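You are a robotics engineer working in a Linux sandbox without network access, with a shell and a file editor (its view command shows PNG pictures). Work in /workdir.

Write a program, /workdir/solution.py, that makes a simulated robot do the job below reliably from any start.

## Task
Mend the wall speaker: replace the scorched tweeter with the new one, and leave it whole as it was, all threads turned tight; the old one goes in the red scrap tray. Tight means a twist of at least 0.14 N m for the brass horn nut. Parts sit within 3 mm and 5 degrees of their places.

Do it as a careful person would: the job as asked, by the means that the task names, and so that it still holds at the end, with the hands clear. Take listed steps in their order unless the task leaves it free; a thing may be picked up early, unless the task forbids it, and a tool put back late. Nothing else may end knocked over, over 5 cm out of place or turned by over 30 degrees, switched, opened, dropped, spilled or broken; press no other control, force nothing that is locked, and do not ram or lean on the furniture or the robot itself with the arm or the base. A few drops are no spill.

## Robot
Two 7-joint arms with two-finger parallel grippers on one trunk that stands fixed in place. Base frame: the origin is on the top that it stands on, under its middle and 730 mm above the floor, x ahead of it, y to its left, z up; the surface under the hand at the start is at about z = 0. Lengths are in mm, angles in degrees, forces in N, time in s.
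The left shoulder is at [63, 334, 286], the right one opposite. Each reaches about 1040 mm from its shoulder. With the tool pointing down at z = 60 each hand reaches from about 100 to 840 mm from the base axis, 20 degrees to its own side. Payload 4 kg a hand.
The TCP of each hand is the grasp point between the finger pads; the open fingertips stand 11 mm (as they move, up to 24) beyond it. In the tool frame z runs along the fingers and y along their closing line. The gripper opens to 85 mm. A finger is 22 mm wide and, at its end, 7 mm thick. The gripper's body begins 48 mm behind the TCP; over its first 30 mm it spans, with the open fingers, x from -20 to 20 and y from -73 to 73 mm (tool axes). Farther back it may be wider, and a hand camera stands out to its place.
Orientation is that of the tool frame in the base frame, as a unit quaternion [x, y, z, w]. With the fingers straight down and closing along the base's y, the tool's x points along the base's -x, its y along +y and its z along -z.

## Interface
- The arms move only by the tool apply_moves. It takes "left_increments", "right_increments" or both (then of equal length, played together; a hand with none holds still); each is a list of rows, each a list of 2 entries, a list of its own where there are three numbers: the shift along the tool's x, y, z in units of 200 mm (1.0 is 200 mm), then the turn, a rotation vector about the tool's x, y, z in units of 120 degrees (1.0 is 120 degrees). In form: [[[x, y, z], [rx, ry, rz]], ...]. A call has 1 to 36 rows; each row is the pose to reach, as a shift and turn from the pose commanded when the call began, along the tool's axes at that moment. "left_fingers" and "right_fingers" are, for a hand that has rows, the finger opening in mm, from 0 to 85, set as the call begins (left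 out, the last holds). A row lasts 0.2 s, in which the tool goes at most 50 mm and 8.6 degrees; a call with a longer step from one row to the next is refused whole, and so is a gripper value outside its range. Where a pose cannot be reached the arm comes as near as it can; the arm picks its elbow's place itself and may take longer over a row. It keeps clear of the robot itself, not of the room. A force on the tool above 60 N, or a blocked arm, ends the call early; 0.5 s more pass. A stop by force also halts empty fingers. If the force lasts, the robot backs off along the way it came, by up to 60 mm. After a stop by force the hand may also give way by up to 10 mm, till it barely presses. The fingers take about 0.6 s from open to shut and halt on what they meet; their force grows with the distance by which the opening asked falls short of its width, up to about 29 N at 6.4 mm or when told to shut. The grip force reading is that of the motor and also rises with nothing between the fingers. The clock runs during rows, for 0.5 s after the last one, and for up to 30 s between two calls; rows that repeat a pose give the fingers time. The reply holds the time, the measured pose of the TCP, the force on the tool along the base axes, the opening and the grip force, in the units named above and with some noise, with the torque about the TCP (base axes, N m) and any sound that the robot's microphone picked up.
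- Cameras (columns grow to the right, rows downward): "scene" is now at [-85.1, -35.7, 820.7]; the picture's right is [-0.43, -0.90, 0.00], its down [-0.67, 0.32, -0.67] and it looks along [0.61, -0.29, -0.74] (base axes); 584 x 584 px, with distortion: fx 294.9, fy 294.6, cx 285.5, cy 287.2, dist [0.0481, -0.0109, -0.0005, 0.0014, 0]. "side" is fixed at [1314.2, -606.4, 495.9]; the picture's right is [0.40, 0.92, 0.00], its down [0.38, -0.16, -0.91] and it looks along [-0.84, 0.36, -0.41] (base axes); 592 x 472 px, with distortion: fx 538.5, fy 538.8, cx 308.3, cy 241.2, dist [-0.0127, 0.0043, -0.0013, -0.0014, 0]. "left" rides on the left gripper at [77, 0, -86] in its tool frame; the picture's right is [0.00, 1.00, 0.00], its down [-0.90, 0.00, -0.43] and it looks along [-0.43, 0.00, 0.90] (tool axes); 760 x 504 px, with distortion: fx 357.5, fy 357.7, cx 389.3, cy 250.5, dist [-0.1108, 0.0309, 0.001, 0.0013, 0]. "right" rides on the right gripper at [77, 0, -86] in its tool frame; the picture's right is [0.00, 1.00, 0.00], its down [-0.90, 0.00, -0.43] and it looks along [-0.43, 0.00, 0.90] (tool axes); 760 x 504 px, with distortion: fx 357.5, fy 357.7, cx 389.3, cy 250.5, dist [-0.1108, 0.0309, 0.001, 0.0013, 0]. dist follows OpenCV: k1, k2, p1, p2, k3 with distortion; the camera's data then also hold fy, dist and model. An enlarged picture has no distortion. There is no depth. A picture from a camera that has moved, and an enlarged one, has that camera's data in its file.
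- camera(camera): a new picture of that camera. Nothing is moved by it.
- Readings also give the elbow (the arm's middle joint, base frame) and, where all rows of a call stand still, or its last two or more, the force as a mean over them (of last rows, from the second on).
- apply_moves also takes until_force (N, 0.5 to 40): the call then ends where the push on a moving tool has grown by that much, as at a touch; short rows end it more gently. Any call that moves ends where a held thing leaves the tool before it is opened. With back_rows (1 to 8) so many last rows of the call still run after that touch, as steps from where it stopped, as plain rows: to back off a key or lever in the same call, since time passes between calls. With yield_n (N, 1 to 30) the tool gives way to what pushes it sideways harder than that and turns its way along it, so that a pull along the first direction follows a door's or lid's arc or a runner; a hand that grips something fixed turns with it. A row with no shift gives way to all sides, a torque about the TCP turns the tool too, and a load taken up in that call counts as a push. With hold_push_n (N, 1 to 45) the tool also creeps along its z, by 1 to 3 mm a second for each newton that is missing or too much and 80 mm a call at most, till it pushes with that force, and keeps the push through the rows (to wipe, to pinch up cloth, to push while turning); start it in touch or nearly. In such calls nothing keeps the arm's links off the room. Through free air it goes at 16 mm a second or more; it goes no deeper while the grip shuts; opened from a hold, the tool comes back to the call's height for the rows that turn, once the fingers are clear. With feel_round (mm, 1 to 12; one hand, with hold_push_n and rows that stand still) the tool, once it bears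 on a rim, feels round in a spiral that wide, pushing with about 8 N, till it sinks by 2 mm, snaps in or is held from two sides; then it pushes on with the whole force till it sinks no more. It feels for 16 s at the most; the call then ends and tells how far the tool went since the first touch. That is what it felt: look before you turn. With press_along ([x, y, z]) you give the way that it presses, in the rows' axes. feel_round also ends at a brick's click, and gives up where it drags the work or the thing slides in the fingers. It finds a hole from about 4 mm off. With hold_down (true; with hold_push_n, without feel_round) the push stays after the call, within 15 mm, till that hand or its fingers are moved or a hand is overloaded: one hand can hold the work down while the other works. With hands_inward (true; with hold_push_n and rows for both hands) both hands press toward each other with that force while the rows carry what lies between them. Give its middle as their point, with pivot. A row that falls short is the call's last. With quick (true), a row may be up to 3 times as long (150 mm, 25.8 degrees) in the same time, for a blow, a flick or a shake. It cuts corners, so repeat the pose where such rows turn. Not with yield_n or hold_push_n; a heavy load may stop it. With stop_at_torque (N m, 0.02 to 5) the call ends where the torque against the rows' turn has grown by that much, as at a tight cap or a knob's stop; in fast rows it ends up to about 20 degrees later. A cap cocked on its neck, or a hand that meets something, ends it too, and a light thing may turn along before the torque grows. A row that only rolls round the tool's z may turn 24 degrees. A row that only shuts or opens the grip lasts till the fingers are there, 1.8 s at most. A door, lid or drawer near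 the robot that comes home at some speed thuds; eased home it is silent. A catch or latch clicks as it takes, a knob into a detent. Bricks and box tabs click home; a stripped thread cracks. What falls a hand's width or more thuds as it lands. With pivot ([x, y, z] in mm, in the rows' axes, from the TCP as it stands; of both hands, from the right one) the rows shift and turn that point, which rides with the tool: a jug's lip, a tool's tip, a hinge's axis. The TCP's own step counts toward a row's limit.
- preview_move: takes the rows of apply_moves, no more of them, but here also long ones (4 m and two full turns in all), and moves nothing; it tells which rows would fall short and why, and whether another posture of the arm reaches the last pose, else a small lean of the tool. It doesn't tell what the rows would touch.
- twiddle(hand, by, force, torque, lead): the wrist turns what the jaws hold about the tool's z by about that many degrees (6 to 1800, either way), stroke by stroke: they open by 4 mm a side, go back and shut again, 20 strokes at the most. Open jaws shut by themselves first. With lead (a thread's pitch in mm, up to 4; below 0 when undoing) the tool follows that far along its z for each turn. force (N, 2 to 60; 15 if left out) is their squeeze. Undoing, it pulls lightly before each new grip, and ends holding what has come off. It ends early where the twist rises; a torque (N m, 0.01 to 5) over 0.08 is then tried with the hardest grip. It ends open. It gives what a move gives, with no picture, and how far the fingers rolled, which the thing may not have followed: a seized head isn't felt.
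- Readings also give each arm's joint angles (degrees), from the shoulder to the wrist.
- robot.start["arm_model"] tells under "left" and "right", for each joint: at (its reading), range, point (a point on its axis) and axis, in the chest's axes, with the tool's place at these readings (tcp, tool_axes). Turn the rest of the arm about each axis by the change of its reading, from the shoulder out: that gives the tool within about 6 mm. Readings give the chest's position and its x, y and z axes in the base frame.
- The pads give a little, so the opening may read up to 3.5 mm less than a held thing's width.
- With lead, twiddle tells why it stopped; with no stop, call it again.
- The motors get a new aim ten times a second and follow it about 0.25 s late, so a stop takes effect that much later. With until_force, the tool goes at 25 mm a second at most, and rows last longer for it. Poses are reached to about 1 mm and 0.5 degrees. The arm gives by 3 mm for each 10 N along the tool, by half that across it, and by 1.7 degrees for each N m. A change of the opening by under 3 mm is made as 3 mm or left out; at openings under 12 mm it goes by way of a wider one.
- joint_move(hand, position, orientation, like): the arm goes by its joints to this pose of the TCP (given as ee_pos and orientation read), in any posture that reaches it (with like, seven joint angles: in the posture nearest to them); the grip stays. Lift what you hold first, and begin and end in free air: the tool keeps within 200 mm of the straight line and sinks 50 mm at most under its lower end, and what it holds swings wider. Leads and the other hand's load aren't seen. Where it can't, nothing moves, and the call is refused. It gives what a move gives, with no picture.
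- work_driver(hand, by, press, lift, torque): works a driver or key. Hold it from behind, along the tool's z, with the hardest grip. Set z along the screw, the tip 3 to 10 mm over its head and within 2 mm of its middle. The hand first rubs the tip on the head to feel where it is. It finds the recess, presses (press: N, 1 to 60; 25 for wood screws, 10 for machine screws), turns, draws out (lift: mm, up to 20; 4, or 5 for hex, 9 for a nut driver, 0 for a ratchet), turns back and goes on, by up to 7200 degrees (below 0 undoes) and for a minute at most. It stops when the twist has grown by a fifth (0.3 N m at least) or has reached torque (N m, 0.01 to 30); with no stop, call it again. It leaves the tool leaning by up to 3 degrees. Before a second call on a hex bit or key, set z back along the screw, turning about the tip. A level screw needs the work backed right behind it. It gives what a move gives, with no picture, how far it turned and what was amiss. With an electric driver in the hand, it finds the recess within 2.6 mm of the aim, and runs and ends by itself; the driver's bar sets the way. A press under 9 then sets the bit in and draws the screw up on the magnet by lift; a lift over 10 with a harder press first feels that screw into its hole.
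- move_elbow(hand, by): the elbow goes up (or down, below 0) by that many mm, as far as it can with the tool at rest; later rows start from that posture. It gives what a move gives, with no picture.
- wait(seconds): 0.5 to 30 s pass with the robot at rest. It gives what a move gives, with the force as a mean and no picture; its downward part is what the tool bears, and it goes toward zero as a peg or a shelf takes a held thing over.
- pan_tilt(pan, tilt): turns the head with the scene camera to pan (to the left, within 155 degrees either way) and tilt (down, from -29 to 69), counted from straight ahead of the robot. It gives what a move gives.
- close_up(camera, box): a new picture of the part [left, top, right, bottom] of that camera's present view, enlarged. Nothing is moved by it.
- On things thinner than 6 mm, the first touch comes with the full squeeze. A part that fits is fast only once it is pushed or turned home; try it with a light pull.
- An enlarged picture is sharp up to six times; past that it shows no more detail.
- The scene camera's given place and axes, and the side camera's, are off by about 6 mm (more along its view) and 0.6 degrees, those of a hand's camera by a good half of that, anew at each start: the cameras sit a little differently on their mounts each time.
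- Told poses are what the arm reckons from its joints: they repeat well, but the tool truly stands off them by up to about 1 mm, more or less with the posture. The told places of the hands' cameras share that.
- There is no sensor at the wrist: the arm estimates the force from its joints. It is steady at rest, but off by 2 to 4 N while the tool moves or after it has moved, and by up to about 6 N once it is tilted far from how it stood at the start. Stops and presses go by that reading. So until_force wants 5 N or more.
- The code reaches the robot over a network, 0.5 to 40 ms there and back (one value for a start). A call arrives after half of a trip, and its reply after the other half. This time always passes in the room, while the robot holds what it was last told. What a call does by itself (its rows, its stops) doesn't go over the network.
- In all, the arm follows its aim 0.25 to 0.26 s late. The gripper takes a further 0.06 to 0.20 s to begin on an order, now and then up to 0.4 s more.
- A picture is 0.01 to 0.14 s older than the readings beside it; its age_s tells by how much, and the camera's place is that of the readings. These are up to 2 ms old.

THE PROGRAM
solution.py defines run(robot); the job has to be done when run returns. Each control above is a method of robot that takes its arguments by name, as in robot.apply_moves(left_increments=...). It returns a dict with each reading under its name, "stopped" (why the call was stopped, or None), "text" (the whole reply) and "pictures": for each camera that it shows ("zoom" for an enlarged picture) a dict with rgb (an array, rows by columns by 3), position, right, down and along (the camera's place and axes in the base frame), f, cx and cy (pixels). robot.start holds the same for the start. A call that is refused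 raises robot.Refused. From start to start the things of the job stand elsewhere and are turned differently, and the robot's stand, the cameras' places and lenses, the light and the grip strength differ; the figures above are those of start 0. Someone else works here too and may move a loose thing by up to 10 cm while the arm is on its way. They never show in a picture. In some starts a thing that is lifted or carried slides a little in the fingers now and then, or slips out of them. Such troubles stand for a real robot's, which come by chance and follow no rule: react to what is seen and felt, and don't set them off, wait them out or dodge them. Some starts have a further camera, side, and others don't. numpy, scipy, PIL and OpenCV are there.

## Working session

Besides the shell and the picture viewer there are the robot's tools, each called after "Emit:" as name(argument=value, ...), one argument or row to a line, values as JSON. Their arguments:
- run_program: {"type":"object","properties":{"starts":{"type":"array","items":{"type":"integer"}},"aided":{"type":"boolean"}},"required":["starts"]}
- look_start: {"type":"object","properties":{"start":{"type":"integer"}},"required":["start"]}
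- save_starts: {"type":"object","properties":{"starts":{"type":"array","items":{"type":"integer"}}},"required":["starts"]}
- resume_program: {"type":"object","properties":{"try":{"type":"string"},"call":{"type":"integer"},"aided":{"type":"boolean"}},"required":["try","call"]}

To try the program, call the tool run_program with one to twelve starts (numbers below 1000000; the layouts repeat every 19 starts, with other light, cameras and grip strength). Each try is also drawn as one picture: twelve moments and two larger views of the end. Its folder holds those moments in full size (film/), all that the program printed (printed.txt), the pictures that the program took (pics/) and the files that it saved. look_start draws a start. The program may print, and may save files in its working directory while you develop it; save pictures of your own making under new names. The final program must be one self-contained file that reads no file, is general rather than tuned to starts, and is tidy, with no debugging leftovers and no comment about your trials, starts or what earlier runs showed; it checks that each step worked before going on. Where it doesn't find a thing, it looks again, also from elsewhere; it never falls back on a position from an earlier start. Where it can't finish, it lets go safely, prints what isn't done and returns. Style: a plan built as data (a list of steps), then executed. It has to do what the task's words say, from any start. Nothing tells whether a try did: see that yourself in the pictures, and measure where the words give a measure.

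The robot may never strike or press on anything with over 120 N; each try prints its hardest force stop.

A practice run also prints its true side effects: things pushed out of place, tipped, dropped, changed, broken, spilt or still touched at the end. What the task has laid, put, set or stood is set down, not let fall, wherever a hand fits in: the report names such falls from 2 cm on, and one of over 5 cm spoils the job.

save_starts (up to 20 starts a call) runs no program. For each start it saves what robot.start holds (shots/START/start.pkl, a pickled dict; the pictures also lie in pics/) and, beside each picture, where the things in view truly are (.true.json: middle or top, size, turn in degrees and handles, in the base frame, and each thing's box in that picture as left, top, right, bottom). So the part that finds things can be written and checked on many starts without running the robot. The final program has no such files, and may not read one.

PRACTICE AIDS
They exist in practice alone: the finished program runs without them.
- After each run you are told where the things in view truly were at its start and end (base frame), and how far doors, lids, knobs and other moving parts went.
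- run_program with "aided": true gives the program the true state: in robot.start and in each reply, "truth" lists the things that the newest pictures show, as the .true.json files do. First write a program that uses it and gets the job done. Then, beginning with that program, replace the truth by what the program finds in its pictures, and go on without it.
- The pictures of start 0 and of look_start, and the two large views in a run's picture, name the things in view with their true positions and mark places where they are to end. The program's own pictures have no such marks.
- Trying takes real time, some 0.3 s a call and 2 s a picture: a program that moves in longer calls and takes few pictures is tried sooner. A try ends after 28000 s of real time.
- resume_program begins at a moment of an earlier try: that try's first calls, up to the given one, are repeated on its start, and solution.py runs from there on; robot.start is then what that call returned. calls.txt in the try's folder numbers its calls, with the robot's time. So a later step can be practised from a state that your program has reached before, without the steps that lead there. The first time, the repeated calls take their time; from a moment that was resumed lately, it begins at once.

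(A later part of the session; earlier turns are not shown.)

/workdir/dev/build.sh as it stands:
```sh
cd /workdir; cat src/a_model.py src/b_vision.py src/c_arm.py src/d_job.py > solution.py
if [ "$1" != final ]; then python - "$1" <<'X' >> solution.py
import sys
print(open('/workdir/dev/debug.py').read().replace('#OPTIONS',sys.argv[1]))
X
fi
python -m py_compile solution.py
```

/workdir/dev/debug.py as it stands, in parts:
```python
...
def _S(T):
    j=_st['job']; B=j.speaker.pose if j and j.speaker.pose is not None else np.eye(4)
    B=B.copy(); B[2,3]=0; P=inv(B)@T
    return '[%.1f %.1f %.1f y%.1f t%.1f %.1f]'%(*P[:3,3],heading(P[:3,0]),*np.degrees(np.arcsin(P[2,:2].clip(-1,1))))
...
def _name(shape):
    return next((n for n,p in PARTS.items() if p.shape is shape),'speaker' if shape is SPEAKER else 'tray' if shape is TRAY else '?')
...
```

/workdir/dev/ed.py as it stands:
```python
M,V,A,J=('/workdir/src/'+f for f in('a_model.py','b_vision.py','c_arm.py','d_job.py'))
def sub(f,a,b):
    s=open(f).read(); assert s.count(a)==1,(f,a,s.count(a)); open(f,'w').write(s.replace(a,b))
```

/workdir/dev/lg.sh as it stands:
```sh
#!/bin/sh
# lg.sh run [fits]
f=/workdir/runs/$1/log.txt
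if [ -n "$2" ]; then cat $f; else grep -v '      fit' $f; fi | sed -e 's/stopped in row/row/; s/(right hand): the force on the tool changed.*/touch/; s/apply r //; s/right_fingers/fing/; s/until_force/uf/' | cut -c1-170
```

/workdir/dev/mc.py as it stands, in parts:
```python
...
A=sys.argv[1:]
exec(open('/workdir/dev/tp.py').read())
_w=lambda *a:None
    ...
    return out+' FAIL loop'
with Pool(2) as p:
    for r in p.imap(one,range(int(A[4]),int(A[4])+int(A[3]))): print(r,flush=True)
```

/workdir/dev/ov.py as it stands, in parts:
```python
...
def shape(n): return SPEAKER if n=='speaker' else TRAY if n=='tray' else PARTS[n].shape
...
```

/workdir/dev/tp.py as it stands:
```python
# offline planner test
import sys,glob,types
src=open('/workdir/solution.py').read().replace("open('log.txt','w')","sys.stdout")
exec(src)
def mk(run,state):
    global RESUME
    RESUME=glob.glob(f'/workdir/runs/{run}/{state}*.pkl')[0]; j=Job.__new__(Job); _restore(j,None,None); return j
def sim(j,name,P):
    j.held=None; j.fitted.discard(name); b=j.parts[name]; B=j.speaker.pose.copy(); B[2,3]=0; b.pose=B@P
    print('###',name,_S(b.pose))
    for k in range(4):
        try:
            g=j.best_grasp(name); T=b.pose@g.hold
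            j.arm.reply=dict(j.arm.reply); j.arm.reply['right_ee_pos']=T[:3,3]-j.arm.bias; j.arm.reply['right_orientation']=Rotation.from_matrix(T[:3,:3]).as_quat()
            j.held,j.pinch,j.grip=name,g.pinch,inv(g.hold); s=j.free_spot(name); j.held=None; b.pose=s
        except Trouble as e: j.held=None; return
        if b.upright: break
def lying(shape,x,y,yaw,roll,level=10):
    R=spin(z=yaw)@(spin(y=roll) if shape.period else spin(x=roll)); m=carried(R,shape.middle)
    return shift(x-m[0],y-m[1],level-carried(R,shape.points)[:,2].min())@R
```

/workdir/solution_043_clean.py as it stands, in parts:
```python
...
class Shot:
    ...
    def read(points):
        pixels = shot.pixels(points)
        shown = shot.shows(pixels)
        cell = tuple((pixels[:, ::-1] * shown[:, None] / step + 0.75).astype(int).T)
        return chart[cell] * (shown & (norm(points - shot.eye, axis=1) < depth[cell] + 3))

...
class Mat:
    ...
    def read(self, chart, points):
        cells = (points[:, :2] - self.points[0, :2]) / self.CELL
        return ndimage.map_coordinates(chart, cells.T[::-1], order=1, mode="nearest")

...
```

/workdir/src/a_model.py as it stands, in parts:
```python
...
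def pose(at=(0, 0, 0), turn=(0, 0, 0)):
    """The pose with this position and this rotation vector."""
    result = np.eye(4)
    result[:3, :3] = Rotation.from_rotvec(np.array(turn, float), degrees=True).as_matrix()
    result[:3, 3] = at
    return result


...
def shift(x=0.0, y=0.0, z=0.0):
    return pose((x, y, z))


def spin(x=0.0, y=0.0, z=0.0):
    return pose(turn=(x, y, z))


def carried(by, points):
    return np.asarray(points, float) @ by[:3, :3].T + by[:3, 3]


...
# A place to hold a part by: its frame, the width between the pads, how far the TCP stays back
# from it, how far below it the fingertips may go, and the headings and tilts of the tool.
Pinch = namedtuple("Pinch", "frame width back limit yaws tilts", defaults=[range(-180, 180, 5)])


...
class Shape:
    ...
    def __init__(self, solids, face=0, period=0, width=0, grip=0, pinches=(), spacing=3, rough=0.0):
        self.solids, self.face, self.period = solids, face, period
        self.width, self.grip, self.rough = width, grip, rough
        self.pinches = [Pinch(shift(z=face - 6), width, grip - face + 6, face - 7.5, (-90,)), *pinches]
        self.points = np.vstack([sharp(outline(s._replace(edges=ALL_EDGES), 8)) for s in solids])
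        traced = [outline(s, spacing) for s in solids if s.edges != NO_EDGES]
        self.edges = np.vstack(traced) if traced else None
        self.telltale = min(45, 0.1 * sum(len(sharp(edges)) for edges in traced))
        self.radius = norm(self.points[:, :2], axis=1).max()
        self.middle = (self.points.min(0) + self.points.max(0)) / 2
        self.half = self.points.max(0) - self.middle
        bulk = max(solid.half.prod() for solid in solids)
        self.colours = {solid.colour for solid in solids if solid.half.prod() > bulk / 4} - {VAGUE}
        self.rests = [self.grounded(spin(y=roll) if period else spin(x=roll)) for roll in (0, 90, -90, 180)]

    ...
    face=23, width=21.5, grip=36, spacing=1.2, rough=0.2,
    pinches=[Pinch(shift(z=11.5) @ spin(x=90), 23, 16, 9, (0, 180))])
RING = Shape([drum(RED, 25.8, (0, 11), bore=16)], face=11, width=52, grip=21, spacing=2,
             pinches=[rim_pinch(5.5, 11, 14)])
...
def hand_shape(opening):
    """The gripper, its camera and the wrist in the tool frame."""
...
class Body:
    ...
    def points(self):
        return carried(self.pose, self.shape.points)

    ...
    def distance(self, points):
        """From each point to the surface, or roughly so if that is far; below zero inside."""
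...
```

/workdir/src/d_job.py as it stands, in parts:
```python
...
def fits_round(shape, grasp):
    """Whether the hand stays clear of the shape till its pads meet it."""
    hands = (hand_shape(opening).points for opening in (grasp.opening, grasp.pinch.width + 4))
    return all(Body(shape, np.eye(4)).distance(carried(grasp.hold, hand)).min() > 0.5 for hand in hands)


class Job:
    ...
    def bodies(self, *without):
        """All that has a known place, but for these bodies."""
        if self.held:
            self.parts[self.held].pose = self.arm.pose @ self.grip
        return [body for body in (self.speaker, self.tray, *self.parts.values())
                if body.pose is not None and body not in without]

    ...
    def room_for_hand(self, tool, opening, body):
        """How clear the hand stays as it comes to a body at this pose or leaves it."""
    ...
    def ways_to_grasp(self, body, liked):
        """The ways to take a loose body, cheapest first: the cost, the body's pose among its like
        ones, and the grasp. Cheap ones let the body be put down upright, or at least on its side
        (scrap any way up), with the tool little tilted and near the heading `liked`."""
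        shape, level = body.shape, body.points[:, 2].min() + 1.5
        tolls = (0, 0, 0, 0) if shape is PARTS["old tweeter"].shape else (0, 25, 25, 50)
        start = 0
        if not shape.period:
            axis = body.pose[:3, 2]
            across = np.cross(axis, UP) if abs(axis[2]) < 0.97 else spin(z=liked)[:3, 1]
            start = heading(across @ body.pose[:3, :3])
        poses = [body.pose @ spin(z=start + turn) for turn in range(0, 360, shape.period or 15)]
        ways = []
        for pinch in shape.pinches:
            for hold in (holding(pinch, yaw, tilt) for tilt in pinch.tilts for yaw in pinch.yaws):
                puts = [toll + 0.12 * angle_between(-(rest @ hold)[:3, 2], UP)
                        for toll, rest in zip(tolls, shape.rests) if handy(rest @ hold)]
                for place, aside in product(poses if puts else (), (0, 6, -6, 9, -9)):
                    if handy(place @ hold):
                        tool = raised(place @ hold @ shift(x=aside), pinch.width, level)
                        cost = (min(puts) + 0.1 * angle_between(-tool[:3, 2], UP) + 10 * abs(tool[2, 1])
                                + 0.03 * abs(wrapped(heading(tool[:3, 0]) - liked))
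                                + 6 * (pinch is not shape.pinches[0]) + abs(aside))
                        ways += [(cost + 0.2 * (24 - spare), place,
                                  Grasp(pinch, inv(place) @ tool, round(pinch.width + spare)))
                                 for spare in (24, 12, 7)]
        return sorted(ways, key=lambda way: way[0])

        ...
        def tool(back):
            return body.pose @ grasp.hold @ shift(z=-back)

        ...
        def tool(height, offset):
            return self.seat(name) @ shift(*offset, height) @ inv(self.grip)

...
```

```bash
cd /workdir && sh dev/lg.sh 045_start310 | grep -v PIC | cut -c1-150 | sed -n '8,60p'
```

```text
=== step 2 call 37
> bring_near new tweeter
> stand_up new tweeter
> lay_aside new tweeter
> approach new tweeter
> search new tweeter
  c38 t92 [-289.2 -52.3 217.3 y-151.9 t30.0 0.2] o85.1 F [-0.6, -1.4, 1.0] q3 9 q5 -9 q7 3 {'fing': 85.0}  
  c40 t94 [-187.5 -64.6 235.9 y-147.6 t19.7 0.0] o85.1 F [0.4, -0.3, 0.1] q3 9 q5 -8 q7 3 {'fing': 85.0}  
  c42 t106 [-328.8 -46.2 146.5 y-153.5 t34.8 0.0] o85.1 F [-0.9, -0.3, 0.4] q3 8 q5 -10 q7 4 {'fing': 85.0}  
  c44 t107 [-218.9 -56.8 163.4 y-149.4 t19.8 -0.1] o85.1 F [2.2, -0.4, 0.9] q3 8 q5 -8 q7 3 {'fing': 85.0}  
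      found [-328.8 -80.5 35.8 y-168.8 t23.1 55.4] tilt 66 low 10.3 cpu 20.6
> best_grasp new tweeter
      pinch 1 [-292.7 -88.1 60.1 y-149.5 t48.3 24.3] 36 cpu 0.4
  c46 t119 [-219.1 -56.4 210.1 y-149.4 t19.8 -0.1] o85.1 F [-0.4, -0.3, 0.3] q3 8 q5 -8 q7 2   
  c47 t124 joint r [-210.7 -111.2 209.5 y-149.5 t48.1 24.2] o85.1 F [-1.2, -1.7, -1.8] q3 0 q5 65 q7 -70   
  c48 t125 [-210.7 -111.6 112.2 y-149.4 t48.2 24.3] o35.6 F [-1.3, -0.9, -1.5] q3 3 q5 67 q7 -80 {'fing': 36.0}  
  c50 t127 [-265.4 -95.3 77.1 y-149.1 t48.1 24.4] o35.6 F [-0.9, -0.6, -0.2] q3 3 q5 66 q7 -75   
  c52 t128 [-267.5 -95.1 75.9 y-149.1 t48.1 24.4] o35.6 F [-1.7, -0.1, 0.4] q3 3 q5 66 q7 -75   
  c53 t131 [-291.4 -89.4 62.2 y-149.6 t47.9 24.3] o35.6 F [-1.7, 4.1, 3.6] q3 3 q5 64 q7 -70 {'uf': 6}  
> close_on new tweeter
  c55 t133 [-291.4 -89.2 62.0 y-150.1 t47.9 24.1] o11.9 F [2.2, 3.5, 2.2] q3 3 q5 64 q7 -71 {'fing': 0.0}  
     grip [ -1.08 -22.    45.58] lean 90.1 seen [ -2.71 -21.21  49.48]
  c57 t136 [-292.0 -87.8 71.6 y-149.3 t48.2 24.1] o11.9 F [-1.0, -0.6, -1.6] q3 3 q5 65 q7 -71 {'uf': 25}  
> free_spot new tweeter
      [193.2 -115.7 35.8 y30.0 t-0.0 -90.0] tool [177.6 -99.4 81.1 y-150.3 t-5.5 0.1] cpu 1.3
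> put
  c58 t141 [-291.8 -88.2 281.5 y-149.2 t48.2 24.2] o11.9 F [-1.6, -0.9, -2.7] q3 -2 q5 59 q7 -49   
  c59 t145 joint r [178.2 -99.1 281.9 y-150.4 t-5.3 0.2] o11.9 F [-0.1, -1.3, -2.1] q3 0 q5 -2 q7 -27   
  c60 t148 [177.6 -99.3 102.9 y-150.4 t-5.3 0.2] o11.9 F [0.3, 0.9, -0.2] q3 0 q5 -2 q7 -26   
> check_grip
     grip [ -1.08 -22.    45.58] lean 90.1 seen [ -2.71 -21.21  49.48]
  c62 t148 [178.0 -98.7 95.5 y-150.4 t-5.4 0.4] o11.9 F [0.1, -1.2, 0.3] q3 0 q5 -2 q7 -25   
  c63 t150 [177.6 -99.1 83.5 y-150.4 t-5.3 0.4] o11.9 F [-1.9, -0.3, 1.8] q3 0 q5 -2 q7 -25 {'uf': 5} STOP row 8 touch
  c64 t152 [177.6 -99.2 83.5 y-150.4 t-5.3 0.4] o11.9 F [-1.8, -0.4, 2.1] q3 0 q5 -2 q7 -25 {'uf': 5} STOP row 3 touch
> let_go
  c65 t153 [177.6 -99.2 83.5 y-150.4 t-5.3 0.4] o26.1 F [-1.7, -0.2, 2.1] q3 0 q5 -2 q7 -25 {'fing': 26.0}  
  c66 t154 [174.3 -100.7 113.8 y-150.4 t-5.6 0.2] o26.1 F [-0.8, -1.1, -0.1] q3 0 q5 -2 q7 -25   
  c67 t155 [171.0 -103.1 157.6 y-150.4 t-5.8 0.2] o26.1 F [0.2, 1.1, -0.7] q3 0 q5 -2 q7 -25   
> search new tweeter
  c68 t158 [112.4 -98.9 248.6 y-89.9 t0.3 -0.4] o84.8 F [-1.6, -1.1, 1.6] q3 -13 q5 7 q7 32 {'fing': 85.0}  
  c70 t160 [252.0 -98.4 250.0 y-89.9 t0.3 -0.4] o84.8 F [0.6, 0.3, 0.7] q3 -15 q5 7 q7 18 {'fing': 85.0}  
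  c72 t172 [133.1 -129.5 164.5 y-89.9 t0.1 -0.5] o84.8 F [-2.1, -0.9, 0.4] q3 -13 q5 9 q7 27 {'fing': 85.0}  
  c74 t173 [273.1 -129.2 165.7 y-89.9 t0.1 -0.5] o84.8 F [-1.3, -0.5, 1.9] q3 -14 q5 8 q7 13 {'fing': 85.0}  
      found [204.0 -130.0 29.0 y68.3 t0.0 0.0] tilt 0 low 10.0 cpu 20.0
```

```bash
cd /workdir && nproc; sh dev/build.sh; sed -i 's/with Pool(2)/with Pool(int(__import__("os").cpu_count()))/' dev/mc.py; (OMP_NUM_THREADS=1 timeout 570 python dev/mc.py 035_start122 state_09 new_tweeter 40 0 | grep -E 'FAIL' ; echo done)
```

```text
2
3 (319,-83,-67,90) gap 15: FAIL the hand cannot get at the new tweeter
10 (311,-110,118,180) gap 29: FAIL the hand cannot get at the new tweeter
21 (310,-71,-21,90) gap 13: FAIL the hand cannot get at the new tweeter
28 (314,-70,-116,67) gap 9: FAIL the hand cannot get at the new tweeter
29 (315,-107,-30,90) gap 15: FAIL the hand cannot get at the new tweeter
done
```

```bash
cd /workdir && (for a in "state_12 first_nut 40 0 (-100,270)" "state_10 spacer_ring 24 0 (-100,270)" "state_11 horn_plate 24 0 (-100,270)" "state_14 guard 20 0"; do echo "== $a"; OMP_NUM_THREADS=1 python dev/mc.py 035_start122 $a | grep -E 'FAIL'; done; echo done) > /tmp/mc1.txt 2>&1; cat /tmp/mc1.txt
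```

```text
== state_12 first_nut 40 0 (-100,270)
3 (-68,-101,108,90) gap 3: FAIL the hand cannot get at the first nut
4 (249,-22,171,90) gap 8: FAIL the hand cannot get at the first nut
11 (-45,99,-155,90) gap 1: FAIL the hand cannot get at the first nut
12 (-7,105,-112,90) gap 9: FAIL the hand cannot get at the first nut
13 (-71,104,41,90) gap 4: FAIL the hand cannot get at the first nut
28 (252,-16,103,90) gap 1: FAIL the hand cannot get at the first nut
== state_10 spacer_ring 24 0 (-100,270)
== state_11 horn_plate 24 0 (-100,270)
== state_14 guard 20 0
done
```

```bash
cd /workdir && python - <<'X'
exec(open('dev/ed.py').read())
sub(M,'''# from it, how far below it the fingertips may go, and the headings and tilts of the tool.
Pinch = namedtuple("Pinch", "frame width back limit yaws tilts", defaults=[range(-180, 180, 5)])
''','''# from it, how far below it the fingertips may go, the headings and tilts that the tool may have,
# and what it costs to choose it.
Pinch = namedtuple("Pinch", "frame width back limit yaws tilts toll", defaults=[range(-180, 180, 5), 6])
''')
sub(M,'''face - 7.5, (-90,)), *pinches]''','''face - 7.5, (-90,), toll=0), *pinches]''')
sub(M,'''    pinches=[Pinch(shift(z=11.5) @ spin(x=90), 23, 16, 9, (0, 180))])''','''    pinches=[Pinch(shift(z=11.5) @ spin(x=90), 23, 16, 9, (0, 180))]
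    + [Pinch(shift(z=13) @ spin(x=slant), 26, 16, 9, (0, 180), range(-180, 180, 15), 50) for slant in (30, 60)])''')
sub(J,'''+ 6 * (pinch is not shape.pinches[0]) + abs(aside))''','''+ pinch.toll + abs(aside))''')
X
sh dev/build.sh; OMP_NUM_THREADS=1 timeout 570 python dev/mc.py 035_start122 state_12 first_nut 30 0 "(-100,270)"
```

```text
0 (136,-92,-165,90) gap 65: -29>60(r0) ok 10s
1 (89,106,-128,90) gap 14: -30>-30(r2) -35>55(r0) ok 17s
2 (45,-116,-55,180) gap 20: -35>55(r1) -30>60(r0) ok 16s
3 (-68,-101,108,90) gap 3: FAIL there is no room for the first nut
4 (249,-22,171,90) gap 8: FAIL the hand cannot get at the first nut
5 (198,64,6,180) gap 2: 0>0(r3) -30>60(r1) -5>-5(r2) -35>55(r0) ok 23s
6 (99,-70,-47,180) gap 31: -35>55(r1) -30>60(r0) ok 17s
7 (131,90,99,90) gap 24: 0>0(r2) -35>55(r0) ok 3s
8 (21,116,-65,180) gap 8: 5>5(r3) -35>55(r1) -30>60(r0) ok 28s
9 (222,-87,37,180) gap 48: -30>60(r1) -5>-5(r2) -35>55(r0) ok 15s
10 (254,-110,118,180) gap 30: -35>55(r1) -30>60(r0) ok 17s
11 (-45,99,-155,90) gap 1: FAIL the hand cannot get at the first nut
12 (-7,105,-112,90) gap 9: FAIL the hand cannot get at the first nut
13 (-71,104,41,90) gap 4: FAIL the hand cannot get at the first nut
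14 (207,-65,73,90) gap 54: 0>0(r1) -35>55(r0) ok 6s
15 (156,67,-56,90) gap 12: 0>0(r1) -35>55(r0) ok 6s
16 (110,-45,-146,180) gap 42: -35>55(r1) -30>60(r0) ok 15s
17 (213,-123,21,90) gap 53: 0>-0(r1) -35>55(r0) ok 3s
18 (113,-32,-136,90) gap 41: -5>-5(r2) -35>55(r0) ok 11s
19 (56,99,-81,90) gap 1: 5>5(r1) -35>55(r0) ok 16s
20 (51,-149,-144,180) gap 54: -35>55(r1) -30>60(r0) ok 15s
21 (133,114,-28,90) gap 8: -29>60(r0) ok 19s
22 (36,-112,-148,90) gap 12: -10>-10(r2) -35>55(r0) ok 15s
23 (157,16,-134,180) gap 14: -35>55(r1) -30>60(r0) ok 16s
24 (109,-5,135,180) gap 30: -35>55(r1) -30>60(r0) ok 15s
25 (-41,-170,-102,180) gap 74: -35>55(r1) -30>60(r0) ok 15s
26 (82,-102,-156,90) gap 15: -5>-5(r2) -35>55(r0) ok 11s
27 (158,-79,-136,180) gap 71: -30>60(r1) -5>-5(r2) -35>55(r0) ok 14s
28 (252,-16,103,90) gap 1: FAIL the hand cannot get at the first nut
29 (-52,-164,-38,90) gap 66: 5>5(r1) -35>55(r0) ok 2s
```

```bash
cd /workdir && cat > /tmp/t3.py <<'X'
exec(open('/workdir/dev/tp.py').read())
_w=lambda *a:None
j=mk('035_start122','state_12'); name='first nut'; b=j.parts[name]; sh=b.shape; j.held=None; j.fitted.discard(name)
B=j.speaker.pose.copy(); B[2,3]=0
print([(_S(c.pose),c.shape.half) for c in j.mat.clutter], _S(j.tray.pose))
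for x,y,yaw in ((-68,-101,108),(249,-22,171),(-45,99,-155),(-7,105,-112),(-71,104,41),(252,-16,103)):
    b.pose=B@lying(sh,x,y,yaw,90); res=[]
    for cost,place,g in j.ways_to_grasp(b,j.yaw):
        if g.opening>g.pinch.width+8: continue
        T=place@g.hold; pts=carried(T,hand_shape(g.opening).points)
        things=j.bodies(b)+[j.mat]; d=[t.distance(pts) for t in things]; k=int(np.argmin([v.min() for v in d]))
        res.append((d[k].min(),cost,[p is g.pinch for p in sh.pinches].index(True),_S(T),'mat' if things[k] is j.mat else _name(things[k].shape),hand_shape(g.opening).points[d[k].argmin()],fits_round(sh,g),T,g))
    res.sort(key=lambda r:-r[0]); print('#',x,y,yaw,len(res))
    for r in res[:3]: print('  %.1f c%.0f'%r[:2],*r[2:7],'way %.1f'%j.room_for_hand(r[7],r[8].opening,b))
X
OMP_NUM_THREADS=1 timeout 570 python /tmp/t3.py
```

```text
[('[-21.8 227.1 10.0 y0.0 t0.0 0.0]', array([281.43,  91.92,   0.5 ]))] [240.9 48.3 10.0 y-0.1 t0.0 0.0]
# -68 -101 108 4800
  11.0 c99 3 [-71.5 -114.3 42.8 y-79.8 t-16.8 -25.7] speaker [-11.   -20.    22.04] False way -inf
  11.0 c104 3 [-71.5 -114.3 42.8 y100.2 t16.8 25.7] speaker [11.   20.   22.04] False way -inf
  10.4 c99 3 [-72.0 -113.9 42.1 y-87.2 t-17.8 -20.7] speaker [-11.    20.    22.04] False way -inf
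# 249 -22 171 4800
  8.0 c53 0 [241.3 -28.4 42.2 y88.6 t13.0 30.0] guard [ 11.25  44.   -13.41] False way 8.0
  8.0 c48 0 [241.3 -28.4 42.2 y-91.4 t-13.0 -30.0] guard [-11.25 -44.   -13.41] False way 8.0
  8.0 c54 0 [241.7 -29.6 42.5 y91.3 t17.2 30.0] guard [  3.75  44.   -13.41] False way 8.0
# -45 99 -155 4800
  -4.1 c36 0 [-50.4 110.5 36.0 y-65.0 t5.0 0.0] mat [-15.   -40.25 -13.41] True way -4.1
  -4.5 c55 0 [-38.7 107.5 42.5 y98.9 t25.7 -30.0] speaker [-15.   -32.75 -13.41] False way -inf
  -4.5 c52 0 [-38.3 104.8 42.5 y98.9 t25.7 -30.0] speaker [-15.   -32.75 -13.41] False way -inf
# -7 105 -112 4800
  4.6 c101 3 [-16.2 114.1 42.2 y-90.9 t-10.2 -25.7] horn plate [ 90. -20. -72.] True way -inf
  3.1 c90 3 [-14.6 109.4 40.6 y-91.2 t3.8 -20.7] mat [-56.  16. -78.] False way 3.1
  2.1 c98 3 [-16.2 111.2 42.2 y-90.9 t-10.2 -25.7] speaker [ 20.   24.5 -43.8] True way -inf
# -71 104 41 4800
  -6.3 c47 1 [-66.5 108.2 39.6 y-139.0 t-5.0 0.0] speaker [ 11.   -29.    -6.37] True way -6.3
  -6.3 c49 1 [-66.5 108.2 39.6 y41.0 t5.0 0.0] speaker [-11.    29.    -6.37] True way -6.3
  -6.4 c53 1 [-65.2 109.3 40.8 y41.0 t10.0 0.0] speaker [-15.    26.25 -13.62] True way -inf
# 252 -16 103 4800
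  3.8 c97 3 [245.5 -19.3 43.0 y-84.6 t13.0 -30.0] guard [ 15.   -46.5  -17.36] False way 2.6
  3.8 c102 3 [245.5 -19.3 43.0 y95.4 t-13.0 30.0] guard [-15.    46.5  -17.36] False way 2.6
  3.4 c104 3 [246.7 -22.5 43.1 y103.0 t-15.0 28.9] guard [-7.33 23.5  22.04] False way 0.9
```

```bash
cd /workdir && python - <<'X'
exec(open('dev/ed.py').read())
sub(M,'''# from it, how far below it the fingertips may go, the headings and tilts that the tool may have,
# and what it costs to choose it.
Pinch = namedtuple("Pinch", "frame width back limit yaws tilts toll", defaults=[range(-180, 180, 5), 6])
''','''# from it, how far below it the fingertips may go, and the headings and tilts of the tool.
Pinch = namedtuple("Pinch", "frame width back limit yaws tilts", defaults=[range(-180, 180, 5)])
''')
sub(M,'''face - 7.5, (-90,), toll=0), *pinches]''','''face - 7.5, (-90,)), *pinches]''')
sub(M,'''    pinches=[Pinch(shift(z=11.5) @ spin(x=90), 23, 16, 9, (0, 180))]
    + [Pinch(shift(z=13) @ spin(x=slant), 26, 16, 9, (0, 180), range(-180, 180, 15), 50) for slant in (30, 60)])''','''    pinches=[Pinch(shift(z=11.5) @ spin(x=90), 23, 16, 9, (0, 180))])''')
sub(J,'''+ pinch.toll + abs(aside))''','''+ 6 * (pinch is not shape.pinches[0]) + abs(aside))''')
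X
sh dev/build.sh "DROP=0.045; SEED=3; MAXDROP=1; STEPS=3"
```

```text
(no output)
```

Emit:
run_program(
  starts=[152,153,154,155,156,157,158,159,160,161,162,163],
)

```text
start 152: the program ran to its end; ended at 90 s after 40 calls; force stops 0; side effects: none; picture: runs/046_start152/film.png
truly, at the start (base frame, mm): new tweeter middle [801.0, -387.0, 29.0], turned 81.0 degrees; tweeter spacer ring middle [615.0, -406.0, 88.0], turned 135.0 degrees; horn plate middle [615.0, -406.0, 90.0], turned 135.0 degrees; brass horn nut middle [649.0, -372.0, 110.0], turned 135.0 degrees; brass horn nut middle [581.0, -440.0, 110.0], turned 135.0 degrees; tweeter guard middle [615.0, -406.0, 98.0], turned 135.0 degrees; scorched tweeter middle [615.0, -406.0, 73.0], turned 135.0 degrees; horn scrap top [408.0, -271.0, 14.0], turned 135.0 degrees; speaker leaflet middle [466.0, -595.0, 173.0], turned 135.0 degrees; repair work board middle [581.0, -479.0, 20.0], turned 135.0 degrees; wall speaker middle [663.0, -454.0, 61.0], turned 135.0 degrees; red scrap tray middle [408.0, -271.0, 25.0], turned 135.0 degrees
truly, at the end (base frame, mm): new tweeter middle [657.0, -245.0, 29.0], turned 96.0 degrees; tweeter spacer ring middle [615.0, -406.0, 88.0], turned 135.0 degrees; horn plate middle [615.0, -406.0, 90.0], turned 135.0 degrees; brass horn nut middle [649.0, -372.0, 110.0], turned 135.0 degrees; brass horn nut middle [581.0, -440.0, 110.0], turned 135.0 degrees; tweeter guard middle [615.0, -406.0, 98.0], turned 135.0 degrees; scorched tweeter middle [615.0, -406.0, 73.0], turned 135.0 degrees; horn scrap top [408.0, -271.0, 14.0], turned 135.0 degrees; wall speaker middle [663.0, -454.0, 61.0], turned 135.0 degrees; red scrap tray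 middle [408.0, -271.0, 25.0], turned 135.0 degrees; repair work board middle [581.0, -479.0, 20.0], turned 135.0 degrees; speaker leaflet middle [466.0, -595.0, 173.0], turned 135.0 degrees; clip microphone box middle [444.0, 484.0, 16.0], turned 49.0 degrees
The speaker is mended.
real s 55

start 153: the simulator could not run this start; take another

start 154: the simulator could not run this start; take another

start 155: the program ran to its end; ended at 1688 s after 406 calls; force stops 0; side effects: horn driver on the floor; picture: runs/046_start155/film.png
truly, at the start (base frame, mm): new tweeter middle [765.0, -603.0, 29.0], turned 23.0 degrees; tweeter spacer ring middle [615.0, -406.0, 88.0], turned 135.0 degrees; horn plate middle [615.0, -406.0, 90.0], turned 135.0 degrees; brass horn nut middle [649.0, -372.0, 110.0], turned 135.0 degrees; brass horn nut middle [581.0, -440.0, 110.0], turned 135.0 degrees; tweeter guard middle [615.0, -406.0, 98.0], turned 135.0 degrees; scorched tweeter middle [615.0, -406.0, 73.0], turned 135.0 degrees; horn scrap top [408.0, -271.0, 14.0], turned 135.0 degrees; speaker leaflet middle [466.0, -595.0, 173.0], turned 135.0 degrees; repair work board middle [581.0, -479.0, 20.0], turned 135.0 degrees; red scrap tray middle [408.0, -271.0, 25.0], turned 135.0 degrees; wall speaker middle [663.0, -454.0, 61.0], turned 135.0 degrees
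truly, at the end (base frame, mm): new tweeter middle [776.0, -180.0, -711.0], turned 11.0 degrees; tweeter spacer ring middle [615.0, -406.0, 88.0], turned 135.0 degrees; horn plate middle [615.0, -406.0, 90.0], turned 135.0 degrees; brass horn nut middle [648.0, -372.0, 110.0], turned 135.0 degrees; brass horn nut middle [581.0, -440.0, 110.0], turned 135.0 degrees; tweeter guard middle [615.0, -406.0, 98.0], turned 135.0 degrees; scorched tweeter middle [615.0, -406.0, 73.0], turned 135.0 degrees; horn scrap top [408.0, -271.0, 14.0], turned 135.0 degrees; speaker leaflet middle [466.0, -595.0, 173.0], turned 135.0 degrees; wall speaker middle [663.0, -454.0, 61.0], turned 135.0 degrees; repair work board middle [581.0, -479.0, 20.0], turned 135.0 degrees; red scrap tray middle [408.0, -271.0, 25.0], turned 135.0 degrees; clip microphone box middle [444.0, 484.0, 16.0], turned 49.0 degrees
practice drop new tweeter [49.3 -105.9 162.8 y-88.4 t-0.1 0.0]
bring near new tweeter: practice drop
bring near new tweeter: the hand cannot get at the new tweeter
bring near new tweeter: the new tweeter is not to be seen
bring near new tweeter: the hand cannot get at the new tweeter
bring near new tweeter: the hand cannot get at the new tweeter
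Not done: bring near new tweeter
real s 2031

start 156: the program ran to its end; ended at 541 s after 199 calls; force stops 0; side effects: horn driver on the floor; picture: runs/046_start156/film.png
truly, at the start (base frame, mm): new tweeter middle [879.0, -543.0, 29.0], turned 100.0 degrees; tweeter spacer ring middle [615.0, -406.0, 88.0], turned 135.0 degrees; horn plate middle [615.0, -406.0, 90.0], turned 135.0 degrees; brass horn nut middle [649.0, -372.0, 110.0], turned 135.0 degrees; brass horn nut middle [581.0, -440.0, 110.0], turned 135.0 degrees; tweeter guard middle [615.0, -406.0, 98.0], turned 135.0 degrees; scorched tweeter middle [615.0, -406.0, 73.0], turned 135.0 degrees; horn scrap top [408.0, -271.0, 14.0], turned 135.0 degrees; speaker leaflet middle [466.0, -595.0, 173.0], turned 135.0 degrees; red scrap tray middle [408.0, -271.0, 25.0], turned 135.0 degrees; repair work board middle [581.0, -479.0, 20.0], turned 135.0 degrees; wall speaker middle [663.0, -454.0, 61.0], turned 135.0 degrees
truly, at the end (base frame, mm): new tweeter middle [1101.0, -235.0, -705.0], turned -152.0 degrees; tweeter spacer ring middle [615.0, -406.0, 88.0], turned 135.0 degrees; horn plate middle [615.0, -406.0, 90.0], turned 135.0 degrees; brass horn nut middle [649.0, -372.0, 110.0], turned 135.0 degrees; brass horn nut middle [581.0, -440.0, 110.0], turned 135.0 degrees; tweeter guard middle [615.0, -406.0, 99.0], turned 135.0 degrees; scorched tweeter middle [615.0, -406.0, 73.0], turned 135.0 degrees; horn scrap top [408.0, -271.0, 14.0], turned 135.0 degrees; wall speaker middle [663.0, -454.0, 61.0], turned 135.0 degrees; repair work board middle [581.0, -479.0, 20.0], turned 135.0 degrees; speaker leaflet middle [466.0, -595.0, 173.0], turned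 135.0 degrees; red scrap tray middle [408.0, -271.0, 25.0], turned 135.0 degrees; clip microphone box middle [444.0, 484.0, 16.0], turned 49.0 degrees
practice drop new tweeter [-150.4 -102.5 127.6 y-50.2 t-0.1 0.4]
bring near new tweeter: practice drop
bring near new tweeter: the fingers have missed the new tweeter
bring near new tweeter: the fingers have missed the new tweeter
bring near new tweeter: the fingers have missed the new tweeter
bring near new tweeter: the hand does not get round the new tweeter
Not done: bring near new tweeter
real s 719

start 157: the program ran to its end; ended at 90 s after 41 calls; force stops 0; side effects: none; picture: runs/046_start157/film.png
truly, at the start (base frame, mm): new tweeter middle [754.0, -341.0, 29.0], turned -160.0 degrees; tweeter spacer ring middle [615.0, -406.0, 88.0], turned 135.0 degrees; horn plate middle [615.0, -406.0, 90.0], turned 135.0 degrees; brass horn nut middle [649.0, -372.0, 110.0], turned 135.0 degrees; brass horn nut middle [581.0, -440.0, 110.0], turned 135.0 degrees; tweeter guard middle [615.0, -406.0, 98.0], turned 135.0 degrees; scorched tweeter middle [615.0, -406.0, 73.0], turned 135.0 degrees; horn scrap top [408.0, -271.0, 14.0], turned 135.0 degrees; speaker leaflet middle [466.0, -595.0, 173.0], turned 135.0 degrees; red scrap tray middle [408.0, -271.0, 25.0], turned 135.0 degrees; repair work board middle [581.0, -479.0, 20.0], turned 135.0 degrees; wall speaker middle [663.0, -454.0, 61.0], turned 135.0 degrees
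truly, at the end (base frame, mm): new tweeter middle [670.0, -260.0, 29.0], turned -175.0 degrees; tweeter spacer ring middle [615.0, -406.0, 88.0], turned 135.0 degrees; horn plate middle [615.0, -406.0, 90.0], turned 135.0 degrees; brass horn nut middle [649.0, -372.0, 110.0], turned 135.0 degrees; brass horn nut middle [581.0, -440.0, 110.0], turned 135.0 degrees; tweeter guard middle [615.0, -406.0, 98.0], turned 135.0 degrees; scorched tweeter middle [615.0, -406.0, 73.0], turned 135.0 degrees; horn scrap top [408.0, -271.0, 14.0], turned 135.0 degrees; wall speaker middle [663.0, -454.0, 61.0], turned 135.0 degrees; red scrap tray middle [408.0, -271.0, 25.0], turned 135.0 degrees; repair work board middle [581.0, -479.0, 20.0], turned 135.0 degrees; speaker leaflet middle [466.0, -595.0, 173.0], turned 135.0 degrees; clip microphone box middle [444.0, 484.0, 16.0], turned 49.0 degrees
The speaker is mended.
real s 63

start 158: the program ran to its end; ended at 1382 s after 407 calls; force stops 0; side effects: horn driver on the floor; picture: runs/046_start158/film.png
truly, at the start (base frame, mm): new tweeter middle [926.0, -560.0, 29.0], turned 151.0 degrees; tweeter spacer ring middle [615.0, -406.0, 88.0], turned 135.0 degrees; horn plate middle [615.0, -406.0, 90.0], turned 135.0 degrees; brass horn nut middle [649.0, -372.0, 110.0], turned 135.0 degrees; brass horn nut middle [581.0, -440.0, 110.0], turned 135.0 degrees; tweeter guard middle [615.0, -406.0, 98.0], turned 135.0 degrees; scorched tweeter middle [615.0, -406.0, 73.0], turned 135.0 degrees; horn scrap top [408.0, -271.0, 14.0], turned 135.0 degrees; speaker leaflet middle [466.0, -595.0, 173.0], turned 135.0 degrees; repair work board middle [581.0, -479.0, 20.0], turned 135.0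 degrees; wall speaker middle [663.0, -454.0, 61.0], turned 135.0 degrees; red scrap tray middle [408.0, -271.0, 25.0], turned 135.0 degrees
truly, at the end (base frame, mm): new tweeter middle [1110.0, -428.0, -711.0], turned 85.0 degrees; tweeter spacer ring middle [615.0, -406.0, 88.0], turned 135.0 degrees; horn plate middle [615.0, -406.0, 90.0], turned 135.0 degrees; brass horn nut middle [649.0, -372.0, 110.0], turned 135.0 degrees; brass horn nut middle [581.0, -440.0, 110.0], turned 135.0 degrees; tweeter guard middle [615.0, -406.0, 98.0], turned 135.0 degrees; scorched tweeter middle [615.0, -406.0, 73.0], turned 135.0 degrees; horn scrap top [408.0, -271.0, 14.0], turned 135.0 degrees; speaker leaflet middle [466.0, -595.0, 173.0], turned 135.0 degrees; repair work board middle [581.0, -479.0, 20.0], turned 135.0 degrees; wall speaker middle [663.0, -454.0, 61.0], turned 135.0 degrees; red scrap tray middle [408.0, -271.0, 25.0], turned 135.0 degrees; clip microphone box middle [444.0, 484.0, 16.0], turned 49.0 degrees
practice drop new tweeter [-323.3 -109.6 100.7 y-45.0 t-0.0 0.2]
bring near new tweeter: practice drop
bring near new tweeter: the hand cannot get at the new tweeter
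bring near new tweeter: the new tweeter is not to be seen
bring near new tweeter: the hand cannot get at the new tweeter
bring near new tweeter: the hand cannot get at the new tweeter
Not done: bring near new tweeter
real s 1663

start 159: the program ran to its end; ended at 159 s after 68 calls; force stops 0; side effects: none; picture: runs/046_start159/film.png
truly, at the start (base frame, mm): new tweeter middle [926.0, -563.0, 29.0], turned 63.0 degrees; tweeter spacer ring middle [615.0, -406.0, 88.0], turned 135.0 degrees; horn plate middle [615.0, -406.0, 90.0], turned 135.0 degrees; brass horn nut middle [649.0, -372.0, 110.0], turned 135.0 degrees; brass horn nut middle [581.0, -440.0, 110.0], turned 135.0 degrees; tweeter guard middle [615.0, -406.0, 98.0], turned 135.0 degrees; scorched tweeter middle [615.0, -406.0, 73.0], turned 135.0 degrees; horn scrap top [408.0, -271.0, 14.0], turned 135.0 degrees; speaker leaflet middle [466.0, -595.0, 173.0], turned 135.0 degrees; red scrap tray middle [408.0, -271.0, 25.0], turned 135.0 degrees; repair work board middle [581.0, -479.0, 20.0], turned 135.0 degrees; wall speaker middle [663.0, -454.0, 61.0], turned 135.0 degrees
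truly, at the end (base frame, mm): new tweeter middle [630.0, -252.0, 29.0], turned 65.0 degrees; tweeter spacer ring middle [615.0, -406.0, 88.0], turned 135.0 degrees; horn plate middle [615.0, -406.0, 90.0], turned 135.0 degrees; brass horn nut middle [649.0, -372.0, 110.0], turned 135.0 degrees; brass horn nut middle [581.0, -440.0, 110.0], turned 135.0 degrees; tweeter guard middle [615.0, -406.0, 98.0], turned 135.0 degrees; scorched tweeter middle [615.0, -406.0, 73.0], turned 135.0 degrees; horn scrap top [408.0, -271.0, 14.0], turned 135.0 degrees; red scrap tray middle [408.0, -271.0, 25.0], turned 135.0 degrees; wall speaker middle [663.0, -454.0, 61.0], turned 135.0 degrees; repair work board middle [581.0, -479.0, 20.0], turned 135.0 degrees; speaker leaflet middle [466.0, -595.0, 173.0], turned 135.0 degrees; clip microphone box middle [444.0, 484.0, 16.0], turned 49.0 degrees
practice drop new tweeter [-328.0 -107.0 61.4 y-45.0 t0.1 0.4]
bring near new tweeter: practice drop
The speaker is mended.
real s 182

start 160: the program ran to its end; ended at 366 s after 159 calls; force stops 0; side effects: none; picture: runs/046_start160/film.png
truly, at the start (base frame, mm): new tweeter middle [780.0, -658.0, 29.0], turned 15.0 degrees; tweeter spacer ring middle [615.0, -406.0, 88.0], turned 135.0 degrees; horn plate middle [615.0, -406.0, 90.0], turned 135.0 degrees; brass horn nut middle [649.0, -372.0, 110.0], turned 135.0 degrees; brass horn nut middle [581.0, -440.0, 110.0], turned 135.0 degrees; tweeter guard middle [615.0, -406.0, 98.0], turned 135.0 degrees; scorched tweeter middle [615.0, -406.0, 73.0], turned 135.0 degrees; horn scrap top [408.0, -271.0, 14.0], turned 135.0 degrees; speaker leaflet middle [466.0, -595.0, 173.0], turned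 135.0 degrees; repair work board middle [581.0, -479.0, 20.0], turned 135.0 degrees; red scrap tray middle [408.0, -271.0, 25.0], turned 135.0 degrees; wall speaker middle [663.0, -454.0, 61.0], turned 135.0 degrees
truly, at the end (base frame, mm): new tweeter middle [552.0, -203.0, 29.0], turned 155.0 degrees; tweeter spacer ring middle [615.0, -406.0, 88.0], turned 135.0 degrees; horn plate middle [615.0, -406.0, 90.0], turned 135.0 degrees; brass horn nut middle [649.0, -372.0, 110.0], turned 135.0 degrees; brass horn nut middle [581.0, -440.0, 110.0], turned 135.0 degrees; tweeter guard middle [615.0, -406.0, 98.0], turned 135.0 degrees; scorched tweeter middle [615.0, -406.0, 73.0], turned 135.0 degrees; horn scrap top [408.0, -271.0, 14.0], turned 135.0 degrees; red scrap tray middle [408.0, -271.0, 25.0], turned 135.0 degrees; wall speaker middle [663.0, -454.0, 61.0], turned 135.0 degrees; repair work board middle [581.0, -479.0, 20.0], turned 135.0 degrees; clip microphone box middle [444.0, 484.0, 16.0], turned 49.0 degrees; speaker leaflet middle [466.0, -595.0, 173.0], turned 135.0 degrees
bring near new tweeter: the part has slipped from the fingers
practice drop new tweeter [-156.4 -4.4 164.7 y-80.9 t0.0 -0.2]
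bring near new tweeter: practice drop
The speaker is mended.
real s 414

start 161: the program ran to its end; ended at 100 s after 40 calls; force stops 0; side effects: none; picture: runs/046_start161/film.png
truly, at the start (base frame, mm): new tweeter middle [834.0, -658.0, 29.0], turned -59.0 degrees; tweeter spacer ring middle [614.0, -407.0, 88.0], turned 135.0 degrees; horn plate middle [614.0, -407.0, 90.0], turned 135.0 degrees; brass horn nut middle [648.0, -373.0, 110.0], turned 135.0 degrees; brass horn nut middle [581.0, -441.0, 110.0], turned 135.0 degrees; tweeter guard middle [614.0, -407.0, 98.0], turned 135.0 degrees; scorched tweeter middle [614.0, -407.0, 73.0], turned 135.0 degrees; horn scrap top [408.0, -271.0, 14.0], turned 135.0 degrees; speaker leaflet middle [465.0, -595.0, 173.0], turned 135.0 degrees; repair work board middle [581.0, -479.0, 20.0], turned 135.0 degrees; red scrap tray middle [408.0, -271.0, 25.0], turned 135.0 degrees; wall speaker middle [663.0, -455.0, 61.0], turned 135.0 degrees
truly, at the end (base frame, mm): new tweeter middle [622.0, -252.0, 29.0], turned -59.0 degrees; tweeter spacer ring middle [614.0, -407.0, 88.0], turned 135.0 degrees; horn plate middle [614.0, -407.0, 90.0], turned 135.0 degrees; brass horn nut middle [648.0, -373.0, 110.0], turned 135.0 degrees; brass horn nut middle [581.0, -441.0, 110.0], turned 135.0 degrees; tweeter guard middle [614.0, -407.0, 98.0], turned 135.0 degrees; scorched tweeter middle [614.0, -407.0, 73.0], turned 135.0 degrees; horn scrap top [408.0, -271.0, 14.0], turned 135.0 degrees; red scrap tray middle [408.0, -271.0, 25.0], turned 135.0 degrees; wall speaker middle [663.0, -455.0, 61.0], turned 135.0 degrees; repair work board middle [581.0, -479.0, 20.0], turned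 135.0 degrees; speaker leaflet middle [465.0, -595.0, 173.0], turned 135.0 degrees; clip microphone box middle [444.0, 484.0, 16.0], turned 49.0 degrees
The speaker is mended.
real s 67

start 162: the program ran to its end; ended at 257 s after 90 calls; force stops 0; side effects: none; picture: runs/046_start162/film.png
truly, at the start (base frame, mm): new tweeter middle [837.0, -633.0, 29.0], turned -57.0 degrees; tweeter spacer ring middle [615.0, -406.0, 88.0], turned 135.0 degrees; horn plate middle [615.0, -406.0, 90.0], turned 135.0 degrees; brass horn nut middle [649.0, -372.0, 110.0], turned 135.0 degrees; brass horn nut middle [581.0, -440.0, 110.0], turned 135.0 degrees; tweeter guard middle [615.0, -406.0, 98.0], turned 135.0 degrees; scorched tweeter middle [615.0, -406.0, 73.0], turned 135.0 degrees; horn scrap top [408.0, -271.0, 14.0], turned 135.0 degrees; red scrap tray middle [408.0, -271.0, 25.0], turned 135.0 degrees; speaker leaflet middle [466.0, -595.0, 173.0], turned 135.0 degrees
truly, at the end (base frame, mm): new tweeter middle [787.0, -421.0, 35.0], turned 23.0 degrees; tweeter spacer ring middle [615.0, -406.0, 88.0], turned 135.0 degrees; horn plate middle [615.0, -406.0, 90.0], turned 135.0 degrees; brass horn nut middle [649.0, -372.0, 110.0], turned 135.0 degrees; brass horn nut middle [581.0, -440.0, 110.0], turned 135.0 degrees; tweeter guard middle [615.0, -406.0, 98.0], turned 135.0 degrees; scorched tweeter middle [615.0, -406.0, 73.0], turned 135.0 degrees; horn scrap top [408.0, -271.0, 14.0], turned 135.0 degrees; wall speaker middle [663.0, -454.0, 61.0], turned 135.0 degrees; repair work board middle [581.0, -479.0, 20.0], turned 135.0 degrees; speaker leaflet middle [466.0, -595.0, 173.0], turned 135.0 degrees;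 red scrap tray middle [408.0, -271.0, 25.0], turned 135.0 degrees; clip microphone box middle [444.0, 484.0, 16.0], turned 49.0 degrees
practice drop new tweeter [-302.2 8.7 137.9 y-45.0 t0.1 0.0]
bring near new tweeter: practice drop
bring near new tweeter: the hand cannot get at the new tweeter
bring near new tweeter: the hand cannot get at the new tweeter
bring near new tweeter: the hand cannot get at the new tweeter
bring near new tweeter: the hand cannot get at the new tweeter
Not done: bring near new tweeter
real s 363

start 163: the program ran to its end; ended at 169 s after 74 calls; force stops 0; side effects: none; picture: runs/046_start163/film.png
truly, at the start (base frame, mm): new tweeter middle [784.0, -691.0, 29.0], turned 115.0 degrees; tweeter spacer ring middle [650.0, -442.0, 88.0], turned 135.0 degrees; horn plate middle [650.0, -442.0, 90.0], turned 135.0 degrees; brass horn nut middle [684.0, -408.0, 110.0], turned 135.0 degrees; brass horn nut middle [616.0, -476.0, 110.0], turned 135.0 degrees; tweeter guard middle [650.0, -442.0, 98.0], turned 135.0 degrees; scorched tweeter middle [650.0, -442.0, 73.0], turned 135.0 degrees; horn scrap top [443.0, -306.0, 14.0], turned 135.0 degrees; speaker leaflet middle [501.0, -630.0, 173.0], turned 135.0 degrees; red scrap tray middle [443.0, -306.0, 25.0], turned 135.0 degrees; repair work board middle [617.0, -515.0, 20.0], turned 135.0 degrees
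truly, at the end (base frame, mm): new tweeter middle [707.0, -295.0, 29.0], turned 54.0 degrees; tweeter spacer ring middle [650.0, -442.0, 88.0], turned 135.0 degrees; horn plate middle [650.0, -442.0, 90.0], turned 135.0 degrees; brass horn nut middle [684.0, -408.0, 110.0], turned 135.0 degrees; brass horn nut middle [616.0, -476.0, 110.0], turned 135.0 degrees; tweeter guard middle [650.0, -442.0, 98.0], turned 135.0 degrees; scorched tweeter middle [650.0, -442.0, 73.0], turned 135.0 degrees; horn scrap top [443.0, -306.0, 14.0], turned 135.0 degrees; wall speaker middle [698.0, -490.0, 61.0], turned 135.0 degrees; red scrap tray middle [443.0, -306.0, 25.0], turned 135.0 degrees; repair work board middle [617.0, -515.0, 20.0], turned 135.0 degrees; speaker leaflet middle [501.0, -630.0, 173.0], turned 135.0 degrees; clip microphone box middle [479.0, 448.0, 16.0], turned 49.0 degrees
practice drop new tweeter [-25.3 -66.2 164.3 y-123.2 t0.1 -0.2]
bring near new tweeter: practice drop
The speaker is mended.
real s 173
```

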